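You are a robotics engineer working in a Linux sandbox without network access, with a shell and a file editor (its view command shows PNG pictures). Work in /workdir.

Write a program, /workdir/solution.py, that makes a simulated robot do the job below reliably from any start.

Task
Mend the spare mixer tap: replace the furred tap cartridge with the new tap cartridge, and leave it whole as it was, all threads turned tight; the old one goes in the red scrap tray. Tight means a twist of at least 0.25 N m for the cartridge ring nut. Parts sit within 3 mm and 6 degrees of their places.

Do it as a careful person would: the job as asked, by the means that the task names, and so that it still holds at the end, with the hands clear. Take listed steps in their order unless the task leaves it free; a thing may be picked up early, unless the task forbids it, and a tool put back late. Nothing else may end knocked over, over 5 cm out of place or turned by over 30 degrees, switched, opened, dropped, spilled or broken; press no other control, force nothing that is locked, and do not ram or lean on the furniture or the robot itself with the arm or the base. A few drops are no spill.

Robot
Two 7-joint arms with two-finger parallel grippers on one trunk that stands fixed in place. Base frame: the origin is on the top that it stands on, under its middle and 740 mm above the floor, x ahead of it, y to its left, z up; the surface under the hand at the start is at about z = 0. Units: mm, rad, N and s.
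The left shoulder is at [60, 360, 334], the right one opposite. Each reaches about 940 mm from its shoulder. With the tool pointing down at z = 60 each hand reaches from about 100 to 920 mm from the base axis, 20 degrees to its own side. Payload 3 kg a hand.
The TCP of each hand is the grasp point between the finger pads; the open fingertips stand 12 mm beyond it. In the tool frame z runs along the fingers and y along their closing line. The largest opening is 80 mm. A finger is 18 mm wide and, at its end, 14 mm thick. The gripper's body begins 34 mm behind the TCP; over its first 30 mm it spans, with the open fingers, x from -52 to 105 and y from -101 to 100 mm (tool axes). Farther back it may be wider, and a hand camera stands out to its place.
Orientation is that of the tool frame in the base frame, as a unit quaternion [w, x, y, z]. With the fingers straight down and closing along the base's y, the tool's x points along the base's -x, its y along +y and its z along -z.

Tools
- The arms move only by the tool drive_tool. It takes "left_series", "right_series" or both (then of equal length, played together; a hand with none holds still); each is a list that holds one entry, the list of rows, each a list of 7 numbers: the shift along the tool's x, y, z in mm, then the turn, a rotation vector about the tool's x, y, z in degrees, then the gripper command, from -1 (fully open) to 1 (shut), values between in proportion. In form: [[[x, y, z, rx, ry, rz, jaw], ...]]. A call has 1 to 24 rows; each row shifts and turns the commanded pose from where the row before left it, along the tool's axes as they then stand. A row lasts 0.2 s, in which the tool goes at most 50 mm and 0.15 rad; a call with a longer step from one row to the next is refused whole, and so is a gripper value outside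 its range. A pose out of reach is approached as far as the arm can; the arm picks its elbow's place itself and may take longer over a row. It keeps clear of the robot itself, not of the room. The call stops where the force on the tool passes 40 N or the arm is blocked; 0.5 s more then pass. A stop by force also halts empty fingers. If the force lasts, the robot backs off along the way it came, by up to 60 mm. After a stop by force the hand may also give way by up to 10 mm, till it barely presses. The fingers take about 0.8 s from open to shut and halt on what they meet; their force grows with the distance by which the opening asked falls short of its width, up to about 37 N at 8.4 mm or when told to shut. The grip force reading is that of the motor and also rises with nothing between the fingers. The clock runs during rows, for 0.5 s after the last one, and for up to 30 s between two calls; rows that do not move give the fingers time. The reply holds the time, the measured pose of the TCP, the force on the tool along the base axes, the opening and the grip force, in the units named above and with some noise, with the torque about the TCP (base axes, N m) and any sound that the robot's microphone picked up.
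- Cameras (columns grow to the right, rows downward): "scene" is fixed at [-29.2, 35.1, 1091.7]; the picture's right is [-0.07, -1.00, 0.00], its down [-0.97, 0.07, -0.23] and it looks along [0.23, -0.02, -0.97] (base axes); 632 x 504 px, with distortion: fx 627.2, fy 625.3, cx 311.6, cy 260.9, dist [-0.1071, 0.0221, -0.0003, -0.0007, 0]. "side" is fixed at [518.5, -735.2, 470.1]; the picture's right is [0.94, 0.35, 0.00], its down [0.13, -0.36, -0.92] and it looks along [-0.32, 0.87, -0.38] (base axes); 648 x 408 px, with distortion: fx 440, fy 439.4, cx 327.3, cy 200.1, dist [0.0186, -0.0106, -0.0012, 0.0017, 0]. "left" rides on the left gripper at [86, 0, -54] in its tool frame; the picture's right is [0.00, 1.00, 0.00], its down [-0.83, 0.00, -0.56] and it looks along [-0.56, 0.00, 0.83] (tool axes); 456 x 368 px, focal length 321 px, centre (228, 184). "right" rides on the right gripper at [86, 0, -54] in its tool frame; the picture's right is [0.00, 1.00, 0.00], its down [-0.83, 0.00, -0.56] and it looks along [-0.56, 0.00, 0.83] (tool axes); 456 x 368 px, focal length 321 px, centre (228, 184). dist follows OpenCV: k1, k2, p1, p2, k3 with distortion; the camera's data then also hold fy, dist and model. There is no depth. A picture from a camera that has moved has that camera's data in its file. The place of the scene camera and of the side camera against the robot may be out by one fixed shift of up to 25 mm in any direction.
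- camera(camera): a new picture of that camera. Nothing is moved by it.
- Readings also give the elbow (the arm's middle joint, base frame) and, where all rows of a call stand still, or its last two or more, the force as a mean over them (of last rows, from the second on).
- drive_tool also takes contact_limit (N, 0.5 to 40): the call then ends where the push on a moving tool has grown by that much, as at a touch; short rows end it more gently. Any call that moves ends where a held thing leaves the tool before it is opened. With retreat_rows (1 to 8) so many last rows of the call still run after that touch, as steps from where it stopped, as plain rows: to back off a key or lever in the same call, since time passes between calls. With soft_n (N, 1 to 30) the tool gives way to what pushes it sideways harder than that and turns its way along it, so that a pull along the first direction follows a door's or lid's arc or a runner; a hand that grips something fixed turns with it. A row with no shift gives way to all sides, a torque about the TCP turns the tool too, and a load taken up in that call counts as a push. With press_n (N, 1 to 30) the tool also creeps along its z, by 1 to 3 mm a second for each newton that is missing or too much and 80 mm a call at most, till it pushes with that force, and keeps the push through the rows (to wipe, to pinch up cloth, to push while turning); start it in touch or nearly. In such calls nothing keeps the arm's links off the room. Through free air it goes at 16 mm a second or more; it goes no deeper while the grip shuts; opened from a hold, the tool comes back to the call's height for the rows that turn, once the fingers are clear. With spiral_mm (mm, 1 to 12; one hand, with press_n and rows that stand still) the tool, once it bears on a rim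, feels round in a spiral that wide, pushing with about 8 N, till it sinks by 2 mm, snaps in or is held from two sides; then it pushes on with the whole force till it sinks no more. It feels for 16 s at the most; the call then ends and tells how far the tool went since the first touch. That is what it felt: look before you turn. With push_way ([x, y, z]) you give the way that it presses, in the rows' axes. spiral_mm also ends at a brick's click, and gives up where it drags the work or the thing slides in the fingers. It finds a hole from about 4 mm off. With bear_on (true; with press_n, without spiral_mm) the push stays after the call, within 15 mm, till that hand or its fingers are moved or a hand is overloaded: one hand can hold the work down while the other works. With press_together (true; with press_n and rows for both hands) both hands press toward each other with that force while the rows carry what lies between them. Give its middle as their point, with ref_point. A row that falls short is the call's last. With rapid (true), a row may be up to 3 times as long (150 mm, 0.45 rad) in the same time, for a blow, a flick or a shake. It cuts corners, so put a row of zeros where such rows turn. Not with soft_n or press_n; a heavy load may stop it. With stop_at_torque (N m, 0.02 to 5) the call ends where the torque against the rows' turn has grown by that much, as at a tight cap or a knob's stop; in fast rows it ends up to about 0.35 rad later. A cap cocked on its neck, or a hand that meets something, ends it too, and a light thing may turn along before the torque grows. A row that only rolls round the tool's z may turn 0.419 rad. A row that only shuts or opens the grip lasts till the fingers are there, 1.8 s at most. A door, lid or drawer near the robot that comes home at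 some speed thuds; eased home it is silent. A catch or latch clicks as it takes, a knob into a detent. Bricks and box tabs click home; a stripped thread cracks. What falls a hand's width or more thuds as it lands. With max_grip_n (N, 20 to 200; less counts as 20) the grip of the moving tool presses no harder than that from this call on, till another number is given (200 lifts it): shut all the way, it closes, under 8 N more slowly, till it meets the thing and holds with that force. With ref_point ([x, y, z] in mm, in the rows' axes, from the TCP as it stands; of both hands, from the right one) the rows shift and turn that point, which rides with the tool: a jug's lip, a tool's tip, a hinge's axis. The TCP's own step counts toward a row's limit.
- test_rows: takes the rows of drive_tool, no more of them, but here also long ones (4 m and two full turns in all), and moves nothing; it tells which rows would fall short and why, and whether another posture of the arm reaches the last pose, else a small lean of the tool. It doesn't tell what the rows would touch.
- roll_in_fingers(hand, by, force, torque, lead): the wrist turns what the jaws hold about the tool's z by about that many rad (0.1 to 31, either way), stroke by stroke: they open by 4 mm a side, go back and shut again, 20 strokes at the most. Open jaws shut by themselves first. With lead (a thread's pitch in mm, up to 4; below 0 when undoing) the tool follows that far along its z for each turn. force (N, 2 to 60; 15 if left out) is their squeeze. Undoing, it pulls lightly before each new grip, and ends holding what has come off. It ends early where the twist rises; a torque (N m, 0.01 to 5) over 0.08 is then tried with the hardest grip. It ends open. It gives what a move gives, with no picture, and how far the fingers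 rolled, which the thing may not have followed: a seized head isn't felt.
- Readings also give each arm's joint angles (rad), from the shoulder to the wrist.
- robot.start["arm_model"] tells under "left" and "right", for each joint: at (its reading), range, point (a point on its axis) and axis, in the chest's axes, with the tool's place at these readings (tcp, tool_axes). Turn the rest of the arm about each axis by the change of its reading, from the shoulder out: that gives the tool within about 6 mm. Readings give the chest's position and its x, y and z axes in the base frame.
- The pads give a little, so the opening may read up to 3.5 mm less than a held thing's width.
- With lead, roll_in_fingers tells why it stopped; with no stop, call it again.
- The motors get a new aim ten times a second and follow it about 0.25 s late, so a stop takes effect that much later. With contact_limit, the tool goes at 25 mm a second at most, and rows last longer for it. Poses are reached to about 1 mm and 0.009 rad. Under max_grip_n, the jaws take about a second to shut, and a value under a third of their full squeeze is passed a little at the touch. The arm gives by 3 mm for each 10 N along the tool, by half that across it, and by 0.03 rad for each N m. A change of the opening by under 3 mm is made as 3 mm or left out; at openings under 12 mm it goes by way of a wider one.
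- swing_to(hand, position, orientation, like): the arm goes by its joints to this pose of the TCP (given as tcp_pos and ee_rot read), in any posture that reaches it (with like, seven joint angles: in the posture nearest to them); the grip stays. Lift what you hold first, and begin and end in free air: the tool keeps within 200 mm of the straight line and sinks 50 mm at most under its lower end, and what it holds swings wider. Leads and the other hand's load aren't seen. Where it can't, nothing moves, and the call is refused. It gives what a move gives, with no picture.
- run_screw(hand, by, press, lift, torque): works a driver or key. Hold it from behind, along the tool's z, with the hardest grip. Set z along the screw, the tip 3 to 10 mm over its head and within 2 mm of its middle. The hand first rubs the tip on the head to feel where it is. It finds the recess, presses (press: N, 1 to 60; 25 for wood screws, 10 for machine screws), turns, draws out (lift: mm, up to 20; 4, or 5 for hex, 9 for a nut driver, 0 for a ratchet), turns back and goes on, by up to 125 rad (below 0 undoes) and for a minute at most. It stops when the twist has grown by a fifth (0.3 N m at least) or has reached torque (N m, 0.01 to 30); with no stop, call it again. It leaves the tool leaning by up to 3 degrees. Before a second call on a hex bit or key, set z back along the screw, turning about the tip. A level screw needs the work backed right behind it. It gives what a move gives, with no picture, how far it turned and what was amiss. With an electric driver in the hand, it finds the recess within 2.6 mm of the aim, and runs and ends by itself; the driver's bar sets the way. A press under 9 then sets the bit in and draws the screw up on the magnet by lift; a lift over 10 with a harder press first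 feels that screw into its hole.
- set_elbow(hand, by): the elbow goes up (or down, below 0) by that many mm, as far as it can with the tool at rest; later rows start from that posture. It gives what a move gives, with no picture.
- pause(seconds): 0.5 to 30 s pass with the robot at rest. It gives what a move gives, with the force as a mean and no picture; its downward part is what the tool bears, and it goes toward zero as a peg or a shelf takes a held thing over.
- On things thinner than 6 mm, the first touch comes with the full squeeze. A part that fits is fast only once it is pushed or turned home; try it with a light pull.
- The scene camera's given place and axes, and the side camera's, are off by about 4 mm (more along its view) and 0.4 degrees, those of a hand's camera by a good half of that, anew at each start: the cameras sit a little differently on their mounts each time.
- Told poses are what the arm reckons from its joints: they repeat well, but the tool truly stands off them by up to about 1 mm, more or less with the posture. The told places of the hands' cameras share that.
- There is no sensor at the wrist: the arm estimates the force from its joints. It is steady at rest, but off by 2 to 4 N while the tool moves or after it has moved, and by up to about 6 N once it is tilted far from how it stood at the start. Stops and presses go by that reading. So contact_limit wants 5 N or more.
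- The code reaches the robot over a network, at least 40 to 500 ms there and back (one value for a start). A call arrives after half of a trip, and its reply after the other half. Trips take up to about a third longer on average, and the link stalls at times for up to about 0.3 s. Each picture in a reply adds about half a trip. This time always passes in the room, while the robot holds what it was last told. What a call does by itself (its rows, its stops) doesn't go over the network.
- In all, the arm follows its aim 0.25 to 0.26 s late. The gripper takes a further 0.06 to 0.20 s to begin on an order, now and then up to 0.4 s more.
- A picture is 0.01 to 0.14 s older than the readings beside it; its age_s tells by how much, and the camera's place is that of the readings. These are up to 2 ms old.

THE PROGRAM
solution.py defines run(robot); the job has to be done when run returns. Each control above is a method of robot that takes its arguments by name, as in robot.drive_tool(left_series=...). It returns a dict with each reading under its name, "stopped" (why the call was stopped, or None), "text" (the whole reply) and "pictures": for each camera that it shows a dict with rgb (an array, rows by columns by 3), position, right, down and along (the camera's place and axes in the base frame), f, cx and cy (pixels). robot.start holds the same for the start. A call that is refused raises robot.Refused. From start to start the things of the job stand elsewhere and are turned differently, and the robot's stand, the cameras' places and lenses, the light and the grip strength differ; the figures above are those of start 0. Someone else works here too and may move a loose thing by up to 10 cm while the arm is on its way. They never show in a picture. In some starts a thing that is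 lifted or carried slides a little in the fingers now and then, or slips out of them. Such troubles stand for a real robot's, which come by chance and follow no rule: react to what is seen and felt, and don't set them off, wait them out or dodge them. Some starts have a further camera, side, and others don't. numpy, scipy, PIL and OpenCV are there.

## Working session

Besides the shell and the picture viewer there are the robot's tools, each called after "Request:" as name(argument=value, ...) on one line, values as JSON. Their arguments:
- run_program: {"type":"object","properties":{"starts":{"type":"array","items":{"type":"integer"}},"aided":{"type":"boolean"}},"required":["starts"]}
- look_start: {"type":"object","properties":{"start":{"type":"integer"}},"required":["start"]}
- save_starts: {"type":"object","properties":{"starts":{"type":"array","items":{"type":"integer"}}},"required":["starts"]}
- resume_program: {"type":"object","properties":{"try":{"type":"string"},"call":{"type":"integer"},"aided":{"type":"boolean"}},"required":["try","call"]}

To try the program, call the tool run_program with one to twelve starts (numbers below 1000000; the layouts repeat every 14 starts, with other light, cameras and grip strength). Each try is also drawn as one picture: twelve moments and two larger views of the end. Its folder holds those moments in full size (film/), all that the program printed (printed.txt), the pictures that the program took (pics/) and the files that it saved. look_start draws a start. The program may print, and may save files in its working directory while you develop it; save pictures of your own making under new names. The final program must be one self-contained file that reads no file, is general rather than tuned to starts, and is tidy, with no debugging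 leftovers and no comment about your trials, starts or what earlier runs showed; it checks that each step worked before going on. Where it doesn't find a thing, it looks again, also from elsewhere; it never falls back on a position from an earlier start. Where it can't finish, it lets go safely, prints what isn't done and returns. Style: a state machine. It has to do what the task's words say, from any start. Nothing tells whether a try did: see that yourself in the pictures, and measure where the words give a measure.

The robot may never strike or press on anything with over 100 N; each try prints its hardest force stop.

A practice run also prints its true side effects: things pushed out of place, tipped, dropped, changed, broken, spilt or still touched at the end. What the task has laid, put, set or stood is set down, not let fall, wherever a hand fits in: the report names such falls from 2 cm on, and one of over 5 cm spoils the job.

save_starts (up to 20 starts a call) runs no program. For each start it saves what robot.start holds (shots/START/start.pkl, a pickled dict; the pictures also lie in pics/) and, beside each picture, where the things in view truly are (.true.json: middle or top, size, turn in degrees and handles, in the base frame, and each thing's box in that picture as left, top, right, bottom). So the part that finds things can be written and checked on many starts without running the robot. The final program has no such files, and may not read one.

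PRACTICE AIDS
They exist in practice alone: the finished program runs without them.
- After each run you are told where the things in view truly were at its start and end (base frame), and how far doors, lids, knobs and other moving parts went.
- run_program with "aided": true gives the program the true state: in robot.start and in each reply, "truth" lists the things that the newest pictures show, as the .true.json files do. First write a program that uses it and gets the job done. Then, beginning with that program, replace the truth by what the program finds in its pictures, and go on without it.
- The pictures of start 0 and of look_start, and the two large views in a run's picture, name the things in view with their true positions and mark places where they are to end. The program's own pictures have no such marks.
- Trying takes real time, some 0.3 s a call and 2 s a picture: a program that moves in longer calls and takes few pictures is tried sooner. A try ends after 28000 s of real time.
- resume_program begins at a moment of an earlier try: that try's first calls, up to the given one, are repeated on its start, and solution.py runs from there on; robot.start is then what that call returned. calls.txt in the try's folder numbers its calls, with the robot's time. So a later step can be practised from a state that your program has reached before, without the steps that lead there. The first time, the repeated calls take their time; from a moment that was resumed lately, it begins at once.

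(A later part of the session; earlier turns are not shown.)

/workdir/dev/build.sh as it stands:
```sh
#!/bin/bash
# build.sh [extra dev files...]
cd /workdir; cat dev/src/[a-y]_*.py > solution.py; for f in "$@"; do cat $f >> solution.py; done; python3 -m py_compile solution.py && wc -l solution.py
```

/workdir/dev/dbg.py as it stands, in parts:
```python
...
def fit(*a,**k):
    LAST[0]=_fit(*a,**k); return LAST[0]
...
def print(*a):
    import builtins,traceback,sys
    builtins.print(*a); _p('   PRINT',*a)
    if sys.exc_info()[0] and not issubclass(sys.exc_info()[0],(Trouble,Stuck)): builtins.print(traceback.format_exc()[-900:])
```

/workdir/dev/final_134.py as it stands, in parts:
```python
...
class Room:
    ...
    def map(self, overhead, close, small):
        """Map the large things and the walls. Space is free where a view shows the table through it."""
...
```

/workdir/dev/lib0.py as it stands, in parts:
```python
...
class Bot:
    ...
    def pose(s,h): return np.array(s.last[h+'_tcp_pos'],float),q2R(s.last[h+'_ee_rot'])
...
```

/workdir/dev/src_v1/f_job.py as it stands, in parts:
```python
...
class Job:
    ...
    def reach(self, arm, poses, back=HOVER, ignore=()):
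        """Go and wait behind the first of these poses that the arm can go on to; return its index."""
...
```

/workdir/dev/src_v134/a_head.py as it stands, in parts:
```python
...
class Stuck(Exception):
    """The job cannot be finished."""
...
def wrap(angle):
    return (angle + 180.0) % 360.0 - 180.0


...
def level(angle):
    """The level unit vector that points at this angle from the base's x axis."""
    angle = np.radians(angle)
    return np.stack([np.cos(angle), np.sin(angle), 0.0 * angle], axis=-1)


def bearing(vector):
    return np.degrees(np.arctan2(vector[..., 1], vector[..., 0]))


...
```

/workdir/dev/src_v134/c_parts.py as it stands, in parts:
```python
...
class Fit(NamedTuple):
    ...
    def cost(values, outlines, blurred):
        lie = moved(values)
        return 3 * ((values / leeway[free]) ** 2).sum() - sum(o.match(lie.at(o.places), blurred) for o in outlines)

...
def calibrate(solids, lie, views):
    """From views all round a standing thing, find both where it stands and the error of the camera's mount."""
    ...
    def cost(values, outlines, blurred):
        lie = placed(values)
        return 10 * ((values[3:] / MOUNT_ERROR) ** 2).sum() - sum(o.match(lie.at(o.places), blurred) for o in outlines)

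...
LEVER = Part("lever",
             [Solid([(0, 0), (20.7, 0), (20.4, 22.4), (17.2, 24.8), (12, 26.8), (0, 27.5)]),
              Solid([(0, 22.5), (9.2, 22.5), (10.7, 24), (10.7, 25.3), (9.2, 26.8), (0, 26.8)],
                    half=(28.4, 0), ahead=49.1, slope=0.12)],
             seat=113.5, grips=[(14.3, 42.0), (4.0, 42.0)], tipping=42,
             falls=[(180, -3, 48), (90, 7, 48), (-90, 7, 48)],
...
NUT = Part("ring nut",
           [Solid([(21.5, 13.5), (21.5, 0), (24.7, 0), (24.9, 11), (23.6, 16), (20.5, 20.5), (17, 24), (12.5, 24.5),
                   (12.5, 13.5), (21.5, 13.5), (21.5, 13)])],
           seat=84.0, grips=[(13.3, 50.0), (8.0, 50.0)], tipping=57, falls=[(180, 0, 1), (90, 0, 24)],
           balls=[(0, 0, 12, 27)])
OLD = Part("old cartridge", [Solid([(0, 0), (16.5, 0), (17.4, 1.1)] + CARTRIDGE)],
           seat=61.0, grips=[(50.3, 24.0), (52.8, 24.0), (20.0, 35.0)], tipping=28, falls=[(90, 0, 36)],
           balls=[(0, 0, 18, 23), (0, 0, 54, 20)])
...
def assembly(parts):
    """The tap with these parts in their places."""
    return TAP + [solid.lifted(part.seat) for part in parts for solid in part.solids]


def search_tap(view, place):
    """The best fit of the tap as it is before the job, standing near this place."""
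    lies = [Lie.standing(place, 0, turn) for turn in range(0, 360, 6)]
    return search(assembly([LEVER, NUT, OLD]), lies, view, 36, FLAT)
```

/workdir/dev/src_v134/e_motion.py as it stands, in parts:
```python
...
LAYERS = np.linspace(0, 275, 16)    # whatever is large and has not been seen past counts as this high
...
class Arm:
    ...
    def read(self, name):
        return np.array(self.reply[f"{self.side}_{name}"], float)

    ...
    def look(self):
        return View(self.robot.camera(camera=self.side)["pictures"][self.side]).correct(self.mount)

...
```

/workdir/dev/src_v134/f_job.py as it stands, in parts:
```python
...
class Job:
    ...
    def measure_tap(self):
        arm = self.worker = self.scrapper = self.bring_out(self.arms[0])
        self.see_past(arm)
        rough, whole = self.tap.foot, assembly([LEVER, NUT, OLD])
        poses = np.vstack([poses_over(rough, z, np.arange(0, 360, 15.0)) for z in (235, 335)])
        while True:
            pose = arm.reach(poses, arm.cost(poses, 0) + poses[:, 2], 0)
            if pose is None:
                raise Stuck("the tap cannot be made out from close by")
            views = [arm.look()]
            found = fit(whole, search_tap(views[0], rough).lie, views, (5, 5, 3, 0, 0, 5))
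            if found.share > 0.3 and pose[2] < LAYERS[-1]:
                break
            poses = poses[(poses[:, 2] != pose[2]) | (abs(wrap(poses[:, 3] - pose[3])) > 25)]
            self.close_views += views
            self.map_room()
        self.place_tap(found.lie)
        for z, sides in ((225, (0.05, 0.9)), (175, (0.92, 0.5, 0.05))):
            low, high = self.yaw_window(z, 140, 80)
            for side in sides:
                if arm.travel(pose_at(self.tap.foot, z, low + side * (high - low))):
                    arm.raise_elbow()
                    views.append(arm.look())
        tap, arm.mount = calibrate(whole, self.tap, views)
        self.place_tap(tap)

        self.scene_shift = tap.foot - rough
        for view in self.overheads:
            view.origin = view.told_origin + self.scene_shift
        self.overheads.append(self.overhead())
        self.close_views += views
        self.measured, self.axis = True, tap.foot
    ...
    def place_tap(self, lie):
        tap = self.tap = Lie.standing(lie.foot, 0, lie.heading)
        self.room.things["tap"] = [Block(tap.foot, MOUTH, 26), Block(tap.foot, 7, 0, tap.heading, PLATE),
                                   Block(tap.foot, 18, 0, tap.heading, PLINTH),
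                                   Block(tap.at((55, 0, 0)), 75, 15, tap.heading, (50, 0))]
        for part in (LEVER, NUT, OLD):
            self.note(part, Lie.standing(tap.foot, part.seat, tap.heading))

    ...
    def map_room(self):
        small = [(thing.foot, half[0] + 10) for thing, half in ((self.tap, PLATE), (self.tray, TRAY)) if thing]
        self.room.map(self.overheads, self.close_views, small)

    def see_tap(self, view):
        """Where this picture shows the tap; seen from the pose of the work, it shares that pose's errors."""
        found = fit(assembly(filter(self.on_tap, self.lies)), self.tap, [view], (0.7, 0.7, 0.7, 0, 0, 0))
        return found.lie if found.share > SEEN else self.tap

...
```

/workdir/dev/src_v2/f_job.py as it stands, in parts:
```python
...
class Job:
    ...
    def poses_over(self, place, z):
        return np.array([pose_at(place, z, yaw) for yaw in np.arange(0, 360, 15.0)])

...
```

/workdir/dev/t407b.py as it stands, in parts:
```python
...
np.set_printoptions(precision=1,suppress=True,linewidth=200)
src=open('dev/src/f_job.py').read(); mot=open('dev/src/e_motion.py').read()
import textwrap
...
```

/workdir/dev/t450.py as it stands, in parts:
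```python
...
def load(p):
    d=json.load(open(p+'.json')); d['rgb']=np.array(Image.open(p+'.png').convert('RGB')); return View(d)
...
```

```bash
cd /workdir; python3 - <<'E'
p='dev/src/f_job.py'; s=open(p).read()
old=s[s.index("        rough, whole = self.tap.foot, assembly([LEVER, NUT, OLD])\n"):s.index("        for z, sides in ((225, (0.05, 0.9))")]
new='''        rough = self.tap.foot
        lie, *views = self.make_out_tap(rough)
        self.place_tap(lie)
'''
s=s.replace(old,new)
s=s.replace("calibrate(whole, self.tap, views)","calibrate(assembly([LEVER, NUT, OLD]), self.tap, views)")
s=s.replace('''    def see_tap(self, view):
''','''    def make_out_tap(self, rough):
        """The tap's lie and the close view that shows it: from above its rough place, or else from beside that."""
        arm = self.worker
        back = level(bearing(arm.pose[:3] - rough))
        for aside in (0, 35, 70):
            poses = np.vstack([poses_over(rough + aside * back, z, np.arange(0, 360, 15.0)) for z in (235, 335)])
            while (pose := arm.reach(poses, arm.cost(poses, 0) + poses[:, 2], 0)) is not None:
                view = arm.look()
                found = fit(assembly([LEVER, NUT, OLD]), search_tap(view, rough).lie, [view], (5, 5, 3, 0, 0, 5))
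                if found.share > 0.3 and pose[2] < LAYERS[-1]:
                    return found.lie, view
                poses = poses[(poses[:, 2] != pose[2]) | (abs(wrap(poses[:, 3] - pose[3])) > 25)]
                self.close_views.append(view)
                self.map_room()
        raise Stuck("the tap cannot be made out from close by")

    def see_tap(self, view):
''')
open(p,'w').write(s)
E
diff dev/src_v134/f_job.py dev/src/f_job.py; dev/build.sh dev/log.py dev/dbg.py
```

```text
104,117c104,106
<         rough, whole = self.tap.foot, assembly([LEVER, NUT, OLD])
<         poses = np.vstack([poses_over(rough, z, np.arange(0, 360, 15.0)) for z in (235, 335)])
<         while True:
<             pose = arm.reach(poses, arm.cost(poses, 0) + poses[:, 2], 0)
<             if pose is None:
<                 raise Stuck("the tap cannot be made out from close by")
<             views = [arm.look()]
<             found = fit(whole, search_tap(views[0], rough).lie, views, (5, 5, 3, 0, 0, 5))
<             if found.share > 0.3 and pose[2] < LAYERS[-1]:
<                 break
<             poses = poses[(poses[:, 2] != pose[2]) | (abs(wrap(poses[:, 3] - pose[3])) > 25)]
<             self.close_views += views
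<             self.map_room()
<         self.place_tap(found.lie)
---
>         rough = self.tap.foot
>         lie, *views = self.make_out_tap(rough)
>         self.place_tap(lie)
124c113
<         tap, arm.mount = calibrate(whole, self.tap, views)
---
>         tap, arm.mount = calibrate(assembly([LEVER, NUT, OLD]), self.tap, views)
522a512,527
> 
>     def make_out_tap(self, rough):
>         """The tap's lie and the close view that shows it: from above its rough place, or else from beside that."""
>         arm = self.worker
>         back = level(bearing(arm.pose[:3] - rough))
>         for aside in (0, 35, 70):
>             poses = np.vstack([poses_over(rough + aside * back, z, np.arange(0, 360, 15.0)) for z in (235, 335)])
>             while (pose := arm.reach(poses, arm.cost(poses, 0) + poses[:, 2], 0)) is not None:
>                 view = arm.look()
>                 found = fit(assembly([LEVER, NUT, OLD]), search_tap(view, rough).lie, [view], (5, 5, 3, 0, 0, 5))
>                 if found.share > 0.3 and pose[2] < LAYERS[-1]:
>                     return found.lie, view
>                 poses = poses[(poses[:, 2] != pose[2]) | (abs(wrap(poses[:, 3] - pose[3])) > 25)]
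>                 self.close_views.append(view)
>                 self.map_room()
>         raise Stuck("the tap cannot be made out from close by")
2149 solution.py
```

Request:
run_program(starts=[450])

```text
start 450: the program ran to its end; ended at 687 s after 498 calls; force stops 0; side effects: none; picture: runs/136_start450/film.png
truly, at the start (base frame, mm): new tap cartridge middle [336.0, 303.0, 34.0], turned -82.0 degrees; cartridge ring nut middle [210.0, 290.0, 96.0], turned 180.0 degrees; mixer lever middle [210.0, 324.0, 129.0], turned 180.0 degrees; scrap dish top [205.0, -210.0, 4.0], turned -90.0 degrees; hobby tool box lid middle [634.0, 640.0, 167.0], turned to -0.0 degrees (shut 0.0, open 105.0); leaflet middle [547.0, 103.0, 133.0], turned -82.0 degrees; hobby tool box middle [635.0, 640.0, 62.0], turned -90.0 degrees; third socket switch middle [758.0, -255.0, 287.0], turned to -7.0 degrees (shut -7.0, open 7.0)
truly, at the end (base frame, mm): new tap cartridge middle [210.0, 290.0, 95.0], turned -172.0 degrees; cartridge ring nut middle [210.0, 290.0, 96.0], turned -136.0 degrees; mixer lever middle [210.0, 324.0, 129.0], turned 180.0 degrees; furred tap cartridge middle [201.0, -221.0, 38.0], turned 100.0 degrees; scrap dish top [205.0, -210.0, 4.0], turned -90.0 degrees; fourth socket switch middle [758.0, -285.0, 287.0], turned to 7.0 degrees (shut -7.0, open 7.0); third socket switch middle [758.0, -255.0, 287.0], turned to -7.0 degrees (shut -7.0, open 7.0)
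truly, parts that move: hobby tool box lid turns from 0 (shut) to 105 (open) degrees: -0 at the start, -0 to -0 on the way, -0 at the end; third socket switch turns from -7 (shut) to 7 (open) degrees: -7 at the start, -7 to -7 on the way, -7 at the end; fourth socket switch turns from -7 (shut) to 7 (open) degrees: 7 at the start, 7 to 7 on the way, 7 at the end
fetch: the part has slipped
Looking for the lever.
The tap has its new cartridge, and the old one is in the scrap tray.
```

```bash
cd /workdir; cat shots/200/pics/000_scene.true.json | head -c 700; echo; cat > dev/t_rough.py <<'E'
import sys, json, glob, pickle, numpy as np, os
sys.path.insert(0,'/workdir')
from multiprocessing import Pool
G={'__name__':'sol'}
exec(open('/workdir/dev/final_134.py').read(),G)
def one(n):
    st=pickle.load(open(f'/workdir/shots/{n}/start.pkl','rb'))
    v=G['View'](st['pictures']['scene'])
    tr=[]
    for f in glob.glob(f'/workdir/shots/{n}/pics/*.true.json'):
        j=json.load(open(f)); tr+= j if isinstance(j,list) else j.get('things',[])
    nut=[t for t in tr if 'ring nut' in t['name']]
    p=G['spot_tap'](v)
    c=np.array(nut[0].get('centre') or nut[0].get('middle')) if nut else None
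    return n,p,c,round(float(st['pictures']['scene']['f']))
if __name__=='__main__':
    ns=sorted(int(d) for d in os.listdir('/workdir/shots')); 
    if len(sys.argv)>1: ns=[n for n in ns if n>=int(sys.argv[1])]
    with Pool(4) as P: res=P.map(one,ns)
    ran={int(d.split('start')[1]) for d in os.listdir('/workdir/runs') if 'start' in d}
    rows=[]
    for n,p,c,f in res:
        if p is None or c is None: continue
        e=(p-c)[:2]; rows.append((np.hypot(*e),n,n%14,c[:2],e,f,n in ran))
    rows.sort(key=lambda r:-r[0])
    print(len(rows),'of',len(res),np.percentile([r[0] for r in rows],[50,90,99]))
    for r in rows[:30]: print(round(r[0]),*r[1:])
E
OMP_NUM_THREADS=1 python3 dev/t_rough.py
```

```text
{"time_s": 0.0, "things": [{"name": "new tap cartridge", "centre": [216.0, 175.0, 34.0], "size": [35.0, 35.0, 68.0], "yaw": -125.0, "tilt": 0, "foot_top_z": [0.0, 68.0], "box": [271, 232, 287, 250]}, {"name": "cartridge ring nut", "centre": [210.0, 290.0, 96.0], "size": [50.0, 50.0, 25.0], "yaw": 180.0, "tilt": 0, "foot_top_z": [84.0, 109.0], "box": [219, 204, 242, 224]}, {"name": "mixer lever", "centre": [210.0, 324.0, 129.0], "size": [42.0, 110.0, 32.0], "yaw": 180.0, "tilt": 0, "foot_top_z": [114.0, 145.0], "box": [191, 184, 239, 218]}, {"name": "scrap dish", "top": [205.0, -210.0, 4.0], "size": [124.0, 94.0], "yaw": -90.0}, {"name": "leaflet", "centre": [576.0, 159.0, 133.0], "size": [42
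156 of 157 [14.56021978 22.36067977 28.83060084]
30 265 13 [210. 240.] [-14. -26.] 419 False
29 267 1 [354. 339.] [ -2. -29.] 534 False
29 203 7 [260. 140.] [-28.   6.] 476 False
28 41 13 [210. 240.] [ 26. -10.] 627 True
28 221 11 [354. 339.] [ 18. -21.] 627 False
27 243 5 [260. 240.] [-16. -22.] 506 False
27 230 6 [260. 140.] [-20. -18.] 489 False
26 257 5 [260. 240.] [  0. -26.] 466 False
25 240 2 [210. 290.] [-22. -12.] 390 False
25 219 9 [260. 140.] [-24.   6.] 495 False
24 287 7 [260. 140.] [-20.  14.] 561 False
22 14 0 [260. 240.] [ 4. 22.] 627 True
22 24 10 [260. 240.] [ 4. 22.] 539 False
22 205 9 [260. 140.] [-20. -10.] 499 True
22 213 3 [210. 290.] [-22.   4.] 383 False
22 246 8 [260. 240.] [-20. -10.] 535 False
22 282 2 [210. 290.] [ 10. -20.] 567 False
22 38 10 [260. 240.] [-12.  18.] 591 True
22 46 4 [210. 290.] [-18. -12.] 371 False
22 232 8 [260. 240.] [ 12. -18.] 578 False
22 262 10 [260. 240.] [12. 18.] 627 False
21 277 11 [354. 339.] [-10.  19.] 515 False
21 47 5 [260. 240.] [-20.  -6.] 527 False
21 206 10 [260. 240.] [-20.  -6.] 580 False
21 208 12 [210. 290.] [ -6. -20.] 481 False
21 13 13 [210. 240.] [ 10. -18.] 436 True
21 251 13 [210. 240.] [-10. -18.] 537 False
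20 44 2 [210. 290.] [ 2. 20.] 627 True
20 215 5 [260. 240.] [-20.   2.] 502 True
20 211 1 [354. 339.] [-6. 19.] 627 False
```

Request:
run_program(starts=[265,267,203,221,243,230,257,240,219,287,213,46])

```text
start 265: the program ran to its end; ended at 618 s after 374 calls; force stops 0; side effects: none; picture: runs/137_start265/film.png
truly, at the start (base frame, mm): new tap cartridge middle [131.0, 57.0, 34.0], turned -92.0 degrees; cartridge ring nut middle [210.0, 240.0, 96.0], turned -180.0 degrees; mixer lever middle [210.0, 274.0, 129.0], turned -180.0 degrees; scrap dish top [205.0, -260.0, 4.0], turned -90.0 degrees; leaflet middle [552.0, 53.0, 133.0], turned -94.0 degrees; hobby tool box lid middle [634.0, 590.0, 167.0], turned to -0.0 degrees (shut 0.0, open 105.0)
truly, at the end (base frame, mm): new tap cartridge middle [210.0, 240.0, 95.0], turned 164.0 degrees; cartridge ring nut middle [210.0, 240.0, 96.0], turned 132.0 degrees; mixer lever middle [210.0, 274.0, 129.0], turned -179.0 degrees; furred tap cartridge middle [188.0, -268.0, 38.0], turned 99.0 degrees; scrap dish top [205.0, -260.0, 4.0], turned -90.0 degrees; fourth socket switch middle [759.0, -335.0, 287.0], turned to 7.0 degrees (shut -7.0, open 7.0); third socket switch middle [759.0, -305.0, 287.0], turned to -7.0 degrees (shut -7.0, open 7.0)
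truly, parts that move: hobby tool box lid turns from 0 (shut) to 105 (open) degrees: -0 at the start, -0 to -0 on the way, -0 at the end; third socket switch turns from -7 (shut) to 7 (open) degrees: -7 at the start, -7 to -7 on the way, -7 at the end; fourth socket switch turns from -7 (shut) to 7 (open) degrees: 7 at the start, 7 to 7 on the way, 7 at the end
Looking for the ring nut.
The tap has its new cartridge, and the old one is in the scrap tray.

start 267: the program ran to its end; ended at 648 s after 395 calls; force stops 0; side effects: none; picture: runs/137_start267/film.png
truly, at the start (base frame, mm): new tap cartridge middle [250.0, 476.0, 34.0], turned -90.0 degrees; cartridge ring nut middle [354.0, 339.0, 96.0], turned 135.0 degrees; mixer lever middle [377.0, 363.0, 129.0], turned 135.0 degrees; scrap dish top [162.0, 190.0, 4.0], turned 37.0 degrees; leaflet middle [380.0, 26.0, 133.0], turned -134.0 degrees
truly, at the end (base frame, mm): new tap cartridge middle [354.0, 339.0, 95.0], turned -149.0 degrees; cartridge ring nut middle [354.0, 339.0, 97.0], turned -95.0 degrees; mixer lever middle [377.0, 364.0, 129.0], turned 137.0 degrees; furred tap cartridge middle [162.0, 209.0, 38.0], turned 33.0 degrees; scrap dish top [162.0, 190.0, 4.0], turned 37.0 degrees; third socket switch middle [356.0, -434.0, 287.0], turned to -7.0 degrees (shut -7.0, open 7.0); fourth socket switch middle [335.0, -455.0, 287.0], turned to 7.0 degrees (shut -7.0, open 7.0); leaflet middle [380.0, 26.0, 133.0], turned -134.0 degrees
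truly, parts that move: third socket switch turns from -7 (shut) to 7 (open) degrees: -7 at the start, -7 to -7 on the way, -7 at the end; fourth socket switch turns from -7 (shut) to 7 (open) degrees: 7 at the start, 7 to 7 on the way, 7 at the end; hobby tool box lid turns from 0 (shut) to 105 (open) degrees: -0 at the start, -0 to -0 on the way, -0 at the end
mount: the part has slipped
Looking for the ring nut.
The tap has its new cartridge, and the old one is in the scrap tray.

start 203: the program ran to its end; ended at 1308 s after 693 calls; force stops 0; side effects: none; picture: runs/137_start203/film.png
truly, at the start (base frame, mm): new tap cartridge middle [103.0, 79.0, 34.0], turned 28.0 degrees; cartridge ring nut middle [260.0, 140.0, 96.0], turned -180.0 degrees; mixer lever middle [260.0, 174.0, 129.0], turned -180.0 degrees; scrap dish top [255.0, -360.0, 4.0], turned -90.0 degrees; leaflet middle [553.0, -47.0, 133.0], turned -87.0 degrees; hobby tool box lid middle [684.0, 490.0, 167.0], turned to -0.0 degrees (shut 0.0, open 105.0); third socket switch middle [809.0, -405.0, 287.0], turned to -7.0 degrees (shut -7.0, open 7.0); fourth socket switch middle [809.0, -435.0, 287.0], turned to 7.0 degrees (shut -7.0, open 7.0); hobby tool box middle [685.0, 490.0, 62.0], turned -90.0 degrees
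truly, at the end (base frame, mm): new tap cartridge middle [259.0, 140.0, 95.0], turned -112.0 degrees; cartridge ring nut middle [260.0, 140.0, 97.0], turned -60.0 degrees; mixer lever middle [412.0, -329.0, 17.0], turned -133.0 degrees; furred tap cartridge middle [244.0, -362.0, 38.0], turned 99.0 degrees; scrap dish top [255.0, -360.0, 4.0], turned -90.0 degrees; third socket switch middle [809.0, -405.0, 287.0], turned to -7.0 degrees (shut -7.0, open 7.0); fourth socket switch middle [809.0, -435.0, 287.0], turned to 7.0 degrees (shut -7.0, open 7.0); leaflet middle [553.0, -47.0, 133.0], turned -87.0 degrees
truly, parts that move: hobby tool box lid turns from 0 (shut) to 105 (open) degrees: -0 at the start, -0 to -0 on the way, -0 at the end; third socket switch turns from -7 (shut) to 7 (open) degrees: -7 at the start, -7 to -7 on the way, -7 at the end; fourth socket switch turns from -7 (shut) to 7 (open) degrees: 7 at the start, 7 to 7 on the way, 7 at the end
park: the part has slipped
Looking for the lever.
mount: the part has slipped
Looking for the lever.
Looking for the lever.
Looking for the lever.
Looking for the lever.
Giving up: the lever is nowhere to be found within reach.
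Not done: the lever is not fitted

start 221: the program ran to its end; ended at 539 s after 349 calls; force stops 0; side effects: none; picture: runs/137_start221/film.png
truly, at the start (base frame, mm): new tap cartridge middle [280.0, 215.0, 34.0], turned -126.0 degrees; cartridge ring nut middle [354.0, 339.0, 96.0], turned 135.0 degrees; mixer lever middle [377.0, 363.0, 129.0], turned 135.0 degrees; scrap dish top [158.0, 157.0, 4.0], turned -112.0 degrees; leaflet middle [417.0, 32.0, 133.0], turned -151.0 degrees
truly, at the end (base frame, mm): new tap cartridge middle [354.0, 339.0, 95.0], turned -83.0 degrees; cartridge ring nut middle [354.0, 339.0, 96.0], turned -106.0 degrees; mixer lever middle [377.0, 364.0, 129.0], turned 137.0 degrees; furred tap cartridge middle [154.0, 170.0, 38.0], turned 72.0 degrees; scrap dish top [158.0, 157.0, 4.0], turned -112.0 degrees; leaflet middle [417.0, 32.0, 133.0], turned -151.0 degrees; third socket switch middle [356.0, -434.0, 287.0], turned to -7.0 degrees (shut -7.0, open 7.0); fourth socket switch middle [335.0, -455.0, 287.0], turned to 7.0 degrees (shut -7.0, open 7.0)
truly, parts that move: third socket switch turns from -7 (shut) to 7 (open) degrees: -7 at the start, -7 to -7 on the way, -7 at the end; fourth socket switch turns from -7 (shut) to 7 (open) degrees: 7 at the start, 7 to 7 on the way, 7 at the end; hobby tool box lid turns from 0 (shut) to 105 (open) degrees: -0 at the start, -0 to -0 on the way, -0 at the end
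The tap has its new cartridge, and the old one is in the scrap tray.

start 243: the program ran to its end; ended at 671 s after 369 calls; force stops 0; side effects: none; picture: runs/137_start243/film.png
truly, at the start (base frame, mm): new tap cartridge middle [128.0, 31.0, 34.0], turned 96.0 degrees; cartridge ring nut middle [260.0, 240.0, 96.0], turned 180.0 degrees; mixer lever middle [260.0, 274.0, 129.0], turned 180.0 degrees; scrap dish top [255.0, -260.0, 4.0], turned -90.0 degrees; leaflet middle [632.0, 127.0, 133.0], turned -105.0 degrees; hobby tool box lid middle [684.0, 590.0, 167.0], turned to -0.0 degrees (shut 0.0, open 105.0)
truly, at the end (base frame, mm): new tap cartridge middle [260.0, 240.0, 95.0], turned 145.0 degrees; cartridge ring nut middle [260.0, 240.0, 96.0], turned -59.0 degrees; mixer lever middle [260.0, 274.0, 129.0], turned -180.0 degrees; furred tap cartridge middle [240.0, -263.0, 38.0], turned 148.0 degrees; scrap dish top [255.0, -260.0, 4.0], turned -90.0 degrees; fourth socket switch middle [808.0, -335.0, 287.0], turned to 7.0 degrees (shut -7.0, open 7.0); third socket switch middle [808.0, -305.0, 287.0], turned to -7.0 degrees (shut -7.0, open 7.0)
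truly, parts that move: hobby tool box lid turns from 0 (shut) to 105 (open) degrees: -0 at the start, -0 to -0 on the way, -0 at the end; third socket switch turns from -7 (shut) to 7 (open) degrees: -7 at the start, -7 to -7 on the way, -7 at the end; fourth socket switch turns from -7 (shut) to 7 (open) degrees: 7 at the start, 7 to 7 on the way, 7 at the end
The tap has its new cartridge, and the old one is in the scrap tray.

start 230: the program ran to its end; ended at 569 s after 342 calls; force stops 0; side effects: none; picture: runs/137_start230/film.png
truly, at the start (base frame, mm): new tap cartridge middle [193.0, -54.0, 34.0], turned -52.0 degrees; cartridge ring nut middle [260.0, 140.0, 96.0], turned 180.0 degrees; mixer lever middle [260.0, 174.0, 129.0], turned 180.0 degrees; scrap dish top [255.0, -360.0, 4.0], turned -90.0 degrees; hobby tool box lid middle [684.0, 490.0, 167.0], turned to -0.0 degrees (shut 0.0, open 105.0); leaflet middle [564.0, 36.0, 133.0], turned -98.0 degrees; third socket switch middle [808.0, -405.0, 287.0], turned to -7.0 degrees (shut -7.0, open 7.0); fourth socket switch middle [808.0, -435.0, 287.0], turned to 7.0 degrees (shut -7.0, open 7.0); hobby tool box middle [685.0, 490.0, 62.0], turned -90.0 degrees
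truly, at the end (base frame, mm): new tap cartridge middle [261.0, 140.0, 95.0], turned -6.0 degrees; cartridge ring nut middle [260.0, 140.0, 96.0], turned -46.0 degrees; mixer lever middle [259.0, 174.0, 130.0], turned -179.0 degrees; furred tap cartridge middle [242.0, -353.0, 38.0], turned 116.0 degrees; scrap dish top [255.0, -360.0, 4.0], turned -90.0 degrees; fourth socket switch middle [808.0, -435.0, 287.0], turned to 7.0 degrees (shut -7.0, open 7.0); third socket switch middle [808.0, -405.0, 287.0], turned to -7.0 degrees (shut -7.0, open 7.0)
truly, parts that move: hobby tool box lid turns from 0 (shut) to 105 (open) degrees: -0 at the start, -0 to -0 on the way, -0 at the end; third socket switch turns from -7 (shut) to 7 (open) degrees: -7 at the start, -7 to -7 on the way, -7 at the end; fourth socket switch turns from -7 (shut) to 7 (open) degrees: 7 at the start, 7 to 7 on the way, 7 at the end
The tap has its new cartridge, and the old one is in the scrap tray.

start 257: the program ran to its end; ended at 826 s after 427 calls; force stops 0; side effects: none; picture: runs/137_start257/film.png
truly, at the start (base frame, mm): new tap cartridge middle [128.0, 31.0, 34.0], turned 96.0 degrees; cartridge ring nut middle [260.0, 240.0, 96.0], turned 180.0 degrees; mixer lever middle [260.0, 274.0, 129.0], turned 180.0 degrees; scrap dish top [255.0, -260.0, 4.0], turned -90.0 degrees; hobby tool box lid middle [684.0, 590.0, 167.0], turned to -0.0 degrees (shut 0.0, open 105.0); leaflet middle [632.0, 127.0, 133.0], turned -105.0 degrees; third socket switch middle [808.0, -305.0, 287.0], turned to -7.0 degrees (shut -7.0, open 7.0); fourth socket switch middle [808.0, -335.0, 287.0], turned to 7.0 degrees (shut -7.0, open 7.0); hobby tool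 box middle [685.0, 590.0, 62.0], turned -90.0 degrees
truly, at the end (base frame, mm): new tap cartridge middle [260.0, 240.0, 95.0], turned 131.0 degrees; cartridge ring nut middle [260.0, 240.0, 97.0], turned -79.0 degrees; mixer lever middle [260.0, 274.0, 129.0], turned 180.0 degrees; furred tap cartridge middle [240.0, -261.0, 38.0], turned 142.0 degrees; scrap dish top [255.0, -260.0, 4.0], turned -90.0 degrees; fourth socket switch middle [808.0, -335.0, 287.0], turned to 7.0 degrees (shut -7.0, open 7.0); third socket switch middle [808.0, -305.0, 287.0], turned to -7.0 degrees (shut -7.0, open 7.0)
truly, parts that move: hobby tool box lid turns from 0 (shut) to 105 (open) degrees: -0 at the start, -0 to -0 on the way, -0 at the end; third socket switch turns from -7 (shut) to 7 (open) degrees: -7 at the start, -7 to -7 on the way, -7 at the end; fourth socket switch turns from -7 (shut) to 7 (open) degrees: 7 at the start, 7 to 7 on the way, 7 at the end
Looking for the new cartridge.
fetch: the fingers closed to 33 mm, not on the new cartridge
Looking for the lever.
fetch: the part has slipped
Looking for the lever.
The tap has its new cartridge, and the old one is in the scrap tray.

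start 240: the program ran to its end; ended at 620 s after 421 calls; force stops 0; side effects: none; picture: runs/137_start240/film.png
truly, at the start (base frame, mm): new tap cartridge middle [336.0, 303.0, 34.0], turned -82.0 degrees; cartridge ring nut middle [210.0, 290.0, 96.0], turned -180.0 degrees; mixer lever middle [210.0, 324.0, 129.0], turned -180.0 degrees; scrap dish top [205.0, -210.0, 4.0], turned -90.0 degrees; leaflet middle [547.0, 103.0, 133.0], turned -82.0 degrees; hobby tool box lid middle [634.0, 640.0, 167.0], turned to -0.0 degrees (shut 0.0, open 105.0); third socket switch middle [759.0, -255.0, 287.0], turned to -7.0 degrees (shut -7.0, open 7.0)
truly, at the end (base frame, mm): new tap cartridge middle [210.0, 290.0, 95.0], turned -142.0 degrees; cartridge ring nut middle [210.0, 290.0, 97.0], turned -135.0 degrees; mixer lever middle [209.0, 324.0, 129.0], turned -179.0 degrees; furred tap cartridge middle [193.0, -218.0, 38.0], turned 102.0 degrees; scrap dish top [205.0, -210.0, 4.0], turned -90.0 degrees; fourth socket switch middle [759.0, -285.0, 287.0], turned to 7.0 degrees (shut -7.0, open 7.0); third socket switch middle [759.0, -255.0, 287.0], turned to -7.0 degrees (shut -7.0, open 7.0)
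truly, parts that move: hobby tool box lid turns from 0 (shut) to 105 (open) degrees: -0 at the start, -0 to -0 on the way, -0 at the end; third socket switch turns from -7 (shut) to 7 (open) degrees: -7 at the start, -7 to -7 on the way, -7 at the end; fourth socket switch turns from -7 (shut) to 7 (open) degrees: 7 at the start, 7 to 7 on the way, 7 at the end
The tap has its new cartridge, and the old one is in the scrap tray.

start 219: the program ran to its end; ended at 578 s after 348 calls; force stops 0; side effects: none; picture: runs/137_start219/film.png
truly, at the start (base frame, mm): new tap cartridge middle [385.0, 228.0, 34.0], turned -133.0 degrees; cartridge ring nut middle [260.0, 140.0, 96.0], turned -180.0 degrees; mixer lever middle [260.0, 174.0, 129.0], turned -180.0 degrees; scrap dish top [185.0, -42.0, 4.0], turned -96.0 degrees; leaflet middle [619.0, 42.0, 133.0], turned -107.0 degrees; hobby tool box lid middle [684.0, 490.0, 167.0], turned to -0.0 degrees (shut 0.0, open 105.0)
truly, at the end (base frame, mm): new tap cartridge middle [260.0, 140.0, 95.0], turned 121.0 degrees; cartridge ring nut middle [260.0, 140.0, 96.0], turned -81.0 degrees; mixer lever middle [259.0, 174.0, 129.0], turned -179.0 degrees; furred tap cartridge middle [190.0, -37.0, 38.0], turned -97.0 degrees; scrap dish top [185.0, -42.0, 4.0], turned -96.0 degrees; fourth socket switch middle [809.0, -435.0, 287.0], turned to 7.0 degrees (shut -7.0, open 7.0); third socket switch middle [809.0, -405.0, 287.0], turned to -7.0 degrees (shut -7.0, open 7.0)
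truly, parts that move: hobby tool box lid turns from 0 (shut) to 105 (open) degrees: -0 at the start, -0 to -0 on the way, -0 at the end; fourth socket switch turns from -7 (shut) to 7 (open) degrees: 7 at the start, 7 to 7 on the way, 7 at the end; third socket switch turns from -7 (shut) to 7 (open) degrees: -7 at the start, -7 to -7 on the way, -7 at the end
Looking for the lever.
The tap has its new cartridge, and the old one is in the scrap tray.

start 287: the program ran to its end; ended at 579 s after 340 calls; force stops 0; side effects: none; picture: runs/137_start287/film.png
truly, at the start (base frame, mm): new tap cartridge middle [103.0, 79.0, 34.0], turned 28.0 degrees; cartridge ring nut middle [260.0, 140.0, 96.0], turned -180.0 degrees; mixer lever middle [260.0, 174.0, 129.0], turned -180.0 degrees; scrap dish top [255.0, -360.0, 4.0], turned -90.0 degrees; leaflet middle [553.0, -47.0, 133.0], turned -87.0 degrees; hobby tool box lid middle [684.0, 490.0, 167.0], turned to -0.0 degrees (shut 0.0, open 105.0); hobby tool box middle [685.0, 490.0, 62.0], turned -90.0 degrees
truly, at the end (base frame, mm): new tap cartridge middle [259.0, 140.0, 95.0], turned -107.0 degrees; cartridge ring nut middle [260.0, 140.0, 97.0], turned -60.0 degrees; mixer lever middle [260.0, 174.0, 129.0], turned -179.0 degrees; furred tap cartridge middle [229.0, -358.0, 38.0], turned 87.0 degrees; scrap dish top [255.0, -360.0, 4.0], turned -90.0 degrees; fourth socket switch middle [809.0, -435.0, 287.0], turned to 7.0 degrees (shut -7.0, open 7.0)
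truly, parts that move: hobby tool box lid turns from 0 (shut) to 105 (open) degrees: -0 at the start, -0 to -0 on the way, -0 at the end; fourth socket switch turns from -7 (shut) to 7 (open) degrees: 7 at the start, 7 to 7 on the way, 7 at the end; third socket switch turns from -7 (shut) to 7 (open) degrees: -7 at the start, -7 to -7 on the way, -7 at the end
The tap has its new cartridge, and the old one is in the scrap tray.

start 213: the program ran to its end; ended at 784 s after 475 calls; force stops 0; side effects: none; picture: runs/137_start213/film.png
truly, at the start (base frame, mm): new tap cartridge middle [148.0, 132.0, 34.0], turned -26.0 degrees; cartridge ring nut middle [210.0, 290.0, 96.0], turned 180.0 degrees; mixer lever middle [210.0, 324.0, 129.0], turned 180.0 degrees; scrap dish top [205.0, -210.0, 4.0], turned -90.0 degrees; leaflet middle [515.0, 194.0, 133.0], turned -78.0 degrees; third socket switch middle [758.0, -255.0, 287.0], turned to -7.0 degrees (shut -7.0, open 7.0); hobby tool box lid middle [634.0, 640.0, 167.0], turned to -0.0 degrees (shut 0.0, open 105.0)
truly, at the end (base frame, mm): new tap cartridge middle [210.0, 290.0, 95.0], turned 20.0 degrees; cartridge ring nut middle [210.0, 290.0, 96.0], turned -59.0 degrees; mixer lever middle [210.0, 324.0, 129.0], turned -180.0 degrees; furred tap cartridge middle [194.0, -220.0, 38.0], turned 117.0 degrees; scrap dish top [205.0, -210.0, 4.0], turned -90.0 degrees; fourth socket switch middle [758.0, -285.0, 287.0], turned to 7.0 degrees (shut -7.0, open 7.0); third socket switch middle [758.0, -255.0, 287.0], turned to -7.0 degrees (shut -7.0, open 7.0)
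truly, parts that move: third socket switch turns from -7 (shut) to 7 (open) degrees: -7 at the start, -7 to -7 on the way, -7 at the end; hobby tool box lid turns from 0 (shut) to 105 (open) degrees: -0 at the start, -0 to -0 on the way, -0 at the end; fourth socket switch turns from -7 (shut) to 7 (open) degrees: 7 at the start, 7 to 7 on the way, 7 at the end
fetch: the part has slipped
Looking for the lever.
Looking for the lever.
The tap has its new cartridge, and the old one is in the scrap tray.

start 46: the program ran to its end; ended at 662 s after 432 calls; force stops 0; side effects: none; picture: runs/137_start46/film.png
truly, at the start (base frame, mm): new tap cartridge middle [216.0, 175.0, 34.0], turned -125.0 degrees; cartridge ring nut middle [210.0, 290.0, 96.0], turned 180.0 degrees; mixer lever middle [210.0, 324.0, 129.0], turned 180.0 degrees; scrap dish top [205.0, -210.0, 4.0], turned -90.0 degrees; hobby tool box lid middle [634.0, 640.0, 167.0], turned to -0.0 degrees (shut 0.0, open 105.0); third socket switch middle [758.0, -255.0, 287.0], turned to -7.0 degrees (shut -7.0, open 7.0); leaflet middle [576.0, 159.0, 133.0], turned -79.0 degrees; fourth socket switch middle [758.0, -285.0, 287.0], turned to 7.0 degrees (shut -7.0, open 7.0); hobby tool box middle [635.0, 640.0, 62.0], turned -90.0 degrees
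truly, at the end (base frame, mm): new tap cartridge middle [210.0, 290.0, 95.0], turned -63.0 degrees; cartridge ring nut middle [210.0, 290.0, 96.0], turned -133.0 degrees; mixer lever middle [210.0, 324.0, 129.0], turned -180.0 degrees; furred tap cartridge middle [194.0, -224.0, 38.0], turned 120.0 degrees; scrap dish top [205.0, -210.0, 4.0], turned -90.0 degrees; fourth socket switch middle [758.0, -285.0, 287.0], turned to 7.0 degrees (shut -7.0, open 7.0); third socket switch middle [758.0, -255.0, 287.0], turned to -7.0 degrees (shut -7.0, open 7.0)
truly, parts that move: hobby tool box lid turns from 0 (shut) to 105 (open) degrees: -0 at the start, -0 to -0 on the way, -0 at the end; third socket switch turns from -7 (shut) to 7 (open) degrees: -7 at the start, -7 to -7 on the way, -7 at the end; fourth socket switch turns from -7 (shut) to 7 (open) degrees: 7 at the start, 7 to 7 on the way, 7 at the end
The tap has its new cartridge, and the old one is in the scrap tray.
```

```bash
cd /workdir; dev/build.sh; grep -n -E "^[0-9]+ t|PRINT|guesses|confirm|see_again|see_held|see_on_tap" runs/137_start203/dbg.txt | cut -c1-220
```

```text
2060 solution.py
1:0 t0 SURVEY  
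18:20 t58 MEASURE_TAP  right
38:54 t87 FETCH lever right
41:  58 pic right ['see_again', 'g'] 
42:    58 see_on_tap  [259.5 139.2 113.5] -269.5 share 0.37
43:    58 see_again True lever [259.6 139.3 113.5] h90 t0 share 0.37
49:    63 see_held  [-0.  -0.  13.9] up -0.3 share 0.02
50:63 t109 PARK lever right
54:   PRINT park: the part has slipped
55:67 t116 RECOVER lever right
57:   PRINT Looking for the lever.
61:71 t122 SEARCH lever right
66:    76 guesses  [([253.0, -55.0, 0.0], 0)] share 0.15
70:  81 pic right ['look_at', 'confirm'] 
71:    81 confirm  lever [253.6 -54.7   0. ] h65 t0 share 0.30
72:81 t137 UNSCREW ring nut right
142:    151 see_held  [-0.1  0.5 13.7] up -0.3 share 0.05
143:151 t272 PARK ring nut right
149:    157 see_held  [-0.1 -0.3 14.4] up -0.3 share 0.08
155:  163 pic right ['see_again', 'g'] 
156:    163 see_again True ring nut [380.1 275.9   0. ] h-112 t0 share 0.50
157:163 t293 FETCH old cartridge right
161:  168 pic right ['see_again', 'g'] 
162:    168 see_on_tap  [259.8 139.2  61. ] 89.8 share 0.51
163:    168 see_again True old cartridge [259.6 139.3  61. ] h90 t0 share 0.51
168:    172 see_held  [-0.7  0.2 54.5] up 0.1 share 0.41
169:172 t309 SCRAP old cartridge right
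176:    179 see_held  [-1.5 -1.4 54.4] up -0.1 share 0.45
185:186 t330 FETCH new cartridge right
190:  192 pic right ['see_again', 'g'] 
191:    192 see_again True new cartridge [102.   78.6   0. ] h-0 t0 share 0.48
194:  195 pic right ['see_again', 'g'] 
195:    195 see_again True new cartridge [102.1  78.9   0. ] h-0 t0 share 0.47
200:    199 see_held  [11.2 -0.2 49.7] up 12.2 share 0.45
201:199 t354 MOUNT new cartridge right
205:    203 see_held  [13.2 -0.5 52. ] up 13.0 share 0.19
221:    218 see_on_tap  [259.5 139.9  61. ] 89.8 share 0.47
223:218 t385 FETCH ring nut right
227:  223 pic right ['see_again', 'g'] 
228:    223 see_again True ring nut [380.1 276.    0. ] h-112 t0 share 0.52
231:  226 pic right ['see_again', 'g'] 
232:    226 see_again True ring nut [379.9 275.4   0. ] h-114 t0 share 0.39
237:    230 see_held  [-0.4 -0.4 13.6] up 0.3 share 0.08
238:230 t404 MOUNT ring nut right
243:    235 see_held  [-0.4 -0.4 11.9] up 0.3 share 0.03
248:    239 see_held  [-0.4 -0.6 11.2] up 0.3 share 0.04
255:    245 see_held  [-0.4 -0.5 11.3] up 0.3 share 0.08
262:    251 see_held  [-0.4 -0.6 11.5] up 0.3 share 0.01
272:    260 see_on_tap  [259.6 139.2  88. ] 89.8 share 0.41
274:260 t455 TIGHTEN ring nut right
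352:    335 see_on_tap  [259.6 139.4  82.5] 89.8 share 0.44
354:335 t605 FETCH lever right
358:  340 pic right ['see_again', 'g'] 
359:    340 see_again True lever [253.5 -54.6   0. ] h66 t0 share 0.43
361:  342 pic right ['see_again', 'g'] 
362:    342 see_again True lever [253.8 -53.7   0. ] h65 t0 share 0.34
367:    346 see_held  [ 0.1 -1.  15.6] up 0.2 share 0.10
368:346 t623 MOUNT lever right
370:   PRINT mount: the part has slipped
371:348 t626 RECOVER lever right
373:   PRINT Looking for the lever.
377:352 t632 SEARCH lever right
381:    356 guesses  [([337.0, -71.0, 27.0], 177), ([180.0, 76.0, 27.0], 177)] share 0.05
384:  360 pic right ['look_at', 'confirm'] 
385:    360 confirm  lever [339.5 -70.8  27.4] h-116 t177 share 0.35
386:360 t644 FETCH lever right
389:  364 pic right ['see_again', 'g'] 
390:    364 see_again True lever [337.4 -70.5  27.4] h-110 t177 share 0.23
393:  367 pic right ['see_again', 'g'] 
394:    367 see_again True lever [336.8 -70.7  27.4] h-108 t177 share 0.23
400:    372 see_held  [-0.4 -0.7 -3.4] up -159.1 share 0.07
401:372 t671 MOUNT lever right
402:372 t671 PARK lever right
410:    380 see_held  [-0.4 -0.7 -3.4] up -159.1 share 0.13
417:   PRINT Looking for the lever.
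418:386 t698 SEARCH lever right
425:    393 guesses  [([399.0, -365.0, 21.0], 90), ([480.0, -247.0, 21.0], 90)] share 0.24
428:  397 pic right ['look_at', 'confirm'] 
429:    397 confirm  lever [ 399.6 -365.5   20.2] h-220 t91 share 0.39
430:397 t715 FETCH lever right
434:  402 pic right ['see_again', 'g'] 
435:    402 see_again False lever [ 399.6 -365.5   20.2] h-220 t91 share 0.22
437:   PRINT Looking for the lever.
438:403 t728 SEARCH lever right
444:    409 guesses  [([399.0, -365.0, 21.0], 90), ([480.0, -246.0, 21.0], 90)] share 0.22
447:  413 pic right ['look_at', 'confirm'] 
448:    413 confirm  lever [ 399.4 -365.3   20.2] h-218 t91 share 0.40
449:413 t743 FETCH lever right
453:  418 pic right ['see_again', 'g'] 
454:    418 see_again False lever [ 399.4 -365.3   20.2] h-218 t91 share 0.21
456:   PRINT Looking for the lever.
457:419 t756 SEARCH lever right
463:    425 guesses  [([480.0, -246.0, 21.0], 90)] share 0.25
466:  429 pic right ['look_at', 'confirm'] 
467:    429 confirm   share -0.03
476:    439 guesses  [([480.0, -247.0, 21.0], 90)] share 0.30
479:  443 pic right ['look_at', 'confirm'] 
480:    443 confirm   share 0.08
487:    450 see_on_tap  none share 0.13
488:    450 guesses  [([186.0, 273.0, 21.0], 90), ([302.0, 203.0, 27.0], 90)] share 0.13
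495:  458 pic right ['look_at', 'confirm'] 
496:    458 confirm   share 0.01
502:  465 pic right ['look_at', 'confirm'] 
503:    465 confirm   share -0.03
510:    472 guesses  [([425.0, -252.0, 21.0], 90), ([590.0, -379.0, 21.0], 90), ([479.0, -243.0, 21.0], 90)] share 0.24
513:  476 pic right ['look_at', 'confirm'] 
514:    476 confirm   share -0.05
518:  481 pic right ['look_at', 'confirm'] 
519:    481 confirm   share 0.00
522:  485 pic right ['look_at', 'confirm'] 
523:    485 confirm   share -0.01
528:    490 guesses  [([516.0, -621.0, 21.0], 90), ([591.0, -338.0, 21.0], 90)] share -0.02
532:  495 pic right ['look_at', 'confirm'] 
533:    495 confirm   share 0.03
538:  501 pic right ['look_at', 'confirm'] 
539:    501 confirm   share -0.12
545:    507 guesses  [] share -0.28
549:    511 guesses  [] share 0.08
553:    515 guesses  [] share 0.10
557:    519 guesses  [] share 0.02
561:    523 guesses  [] share 0.04
567:    529 guesses  [] share 0.00
572:    534 guesses  [([192.0, 59.0, 21.0], 90)] share -0.01
577:  540 pic right ['look_at', 'confirm'] 
578:    540 confirm   share -0.01
584:    546 guesses  [] share -0.02
591:    553 guesses  [] share 0.07
596:    558 guesses  [] share 0.10
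603:    565 guesses  [] share 0.13
614:    576 guesses  [([-37.0, -74.0, 21.0], 90), ([65.0, -276.0, 27.0], 177)] share 0.01
620:  583 pic right ['look_at', 'confirm'] 
621:    583 confirm   share 0.01
634:  598 pic left ['look_at', 'confirm'] 
635:    598 confirm   share 0.07
648:    612 guesses  [([-69.0, -523.0, 21.0], 90)] share -0.01
649:    612 confirm   share -0.01
656:    619 guesses  [([460.0, 120.0, 21.0], 90), ([556.0, 242.0, 21.0], 90)] share 0.05
661:  625 pic right ['look_at', 'confirm'] 
662:    625 confirm   share 0.18
669:  633 pic right ['look_at', 'confirm'] 
670:    633 confirm   share 0.00
676:    639 see_on_tap  none share 0.13
677:    639 guesses  [] share 0.13
682:    644 guesses  [([67.0, 274.0, 27.0], 177)] share 0.03
693:  656 pic right ['look_at', 'confirm'] 
694:    656 confirm   share 0.02
701:    663 guesses  [([420.0, 248.0, 0.0], 0)] share 0.23
706:  669 pic right ['look_at', 'confirm'] 
707:    669 confirm   share 0.01
712:    674 see_on_tap  none share 0.23
713:    674 guesses  [] share 0.23
714:   PRINT Giving up: the lever is nowhere to be found within reach.
715:674 t1289 GIVE_UP lever right
716:   PRINT Not done: the lever is not fitted
```

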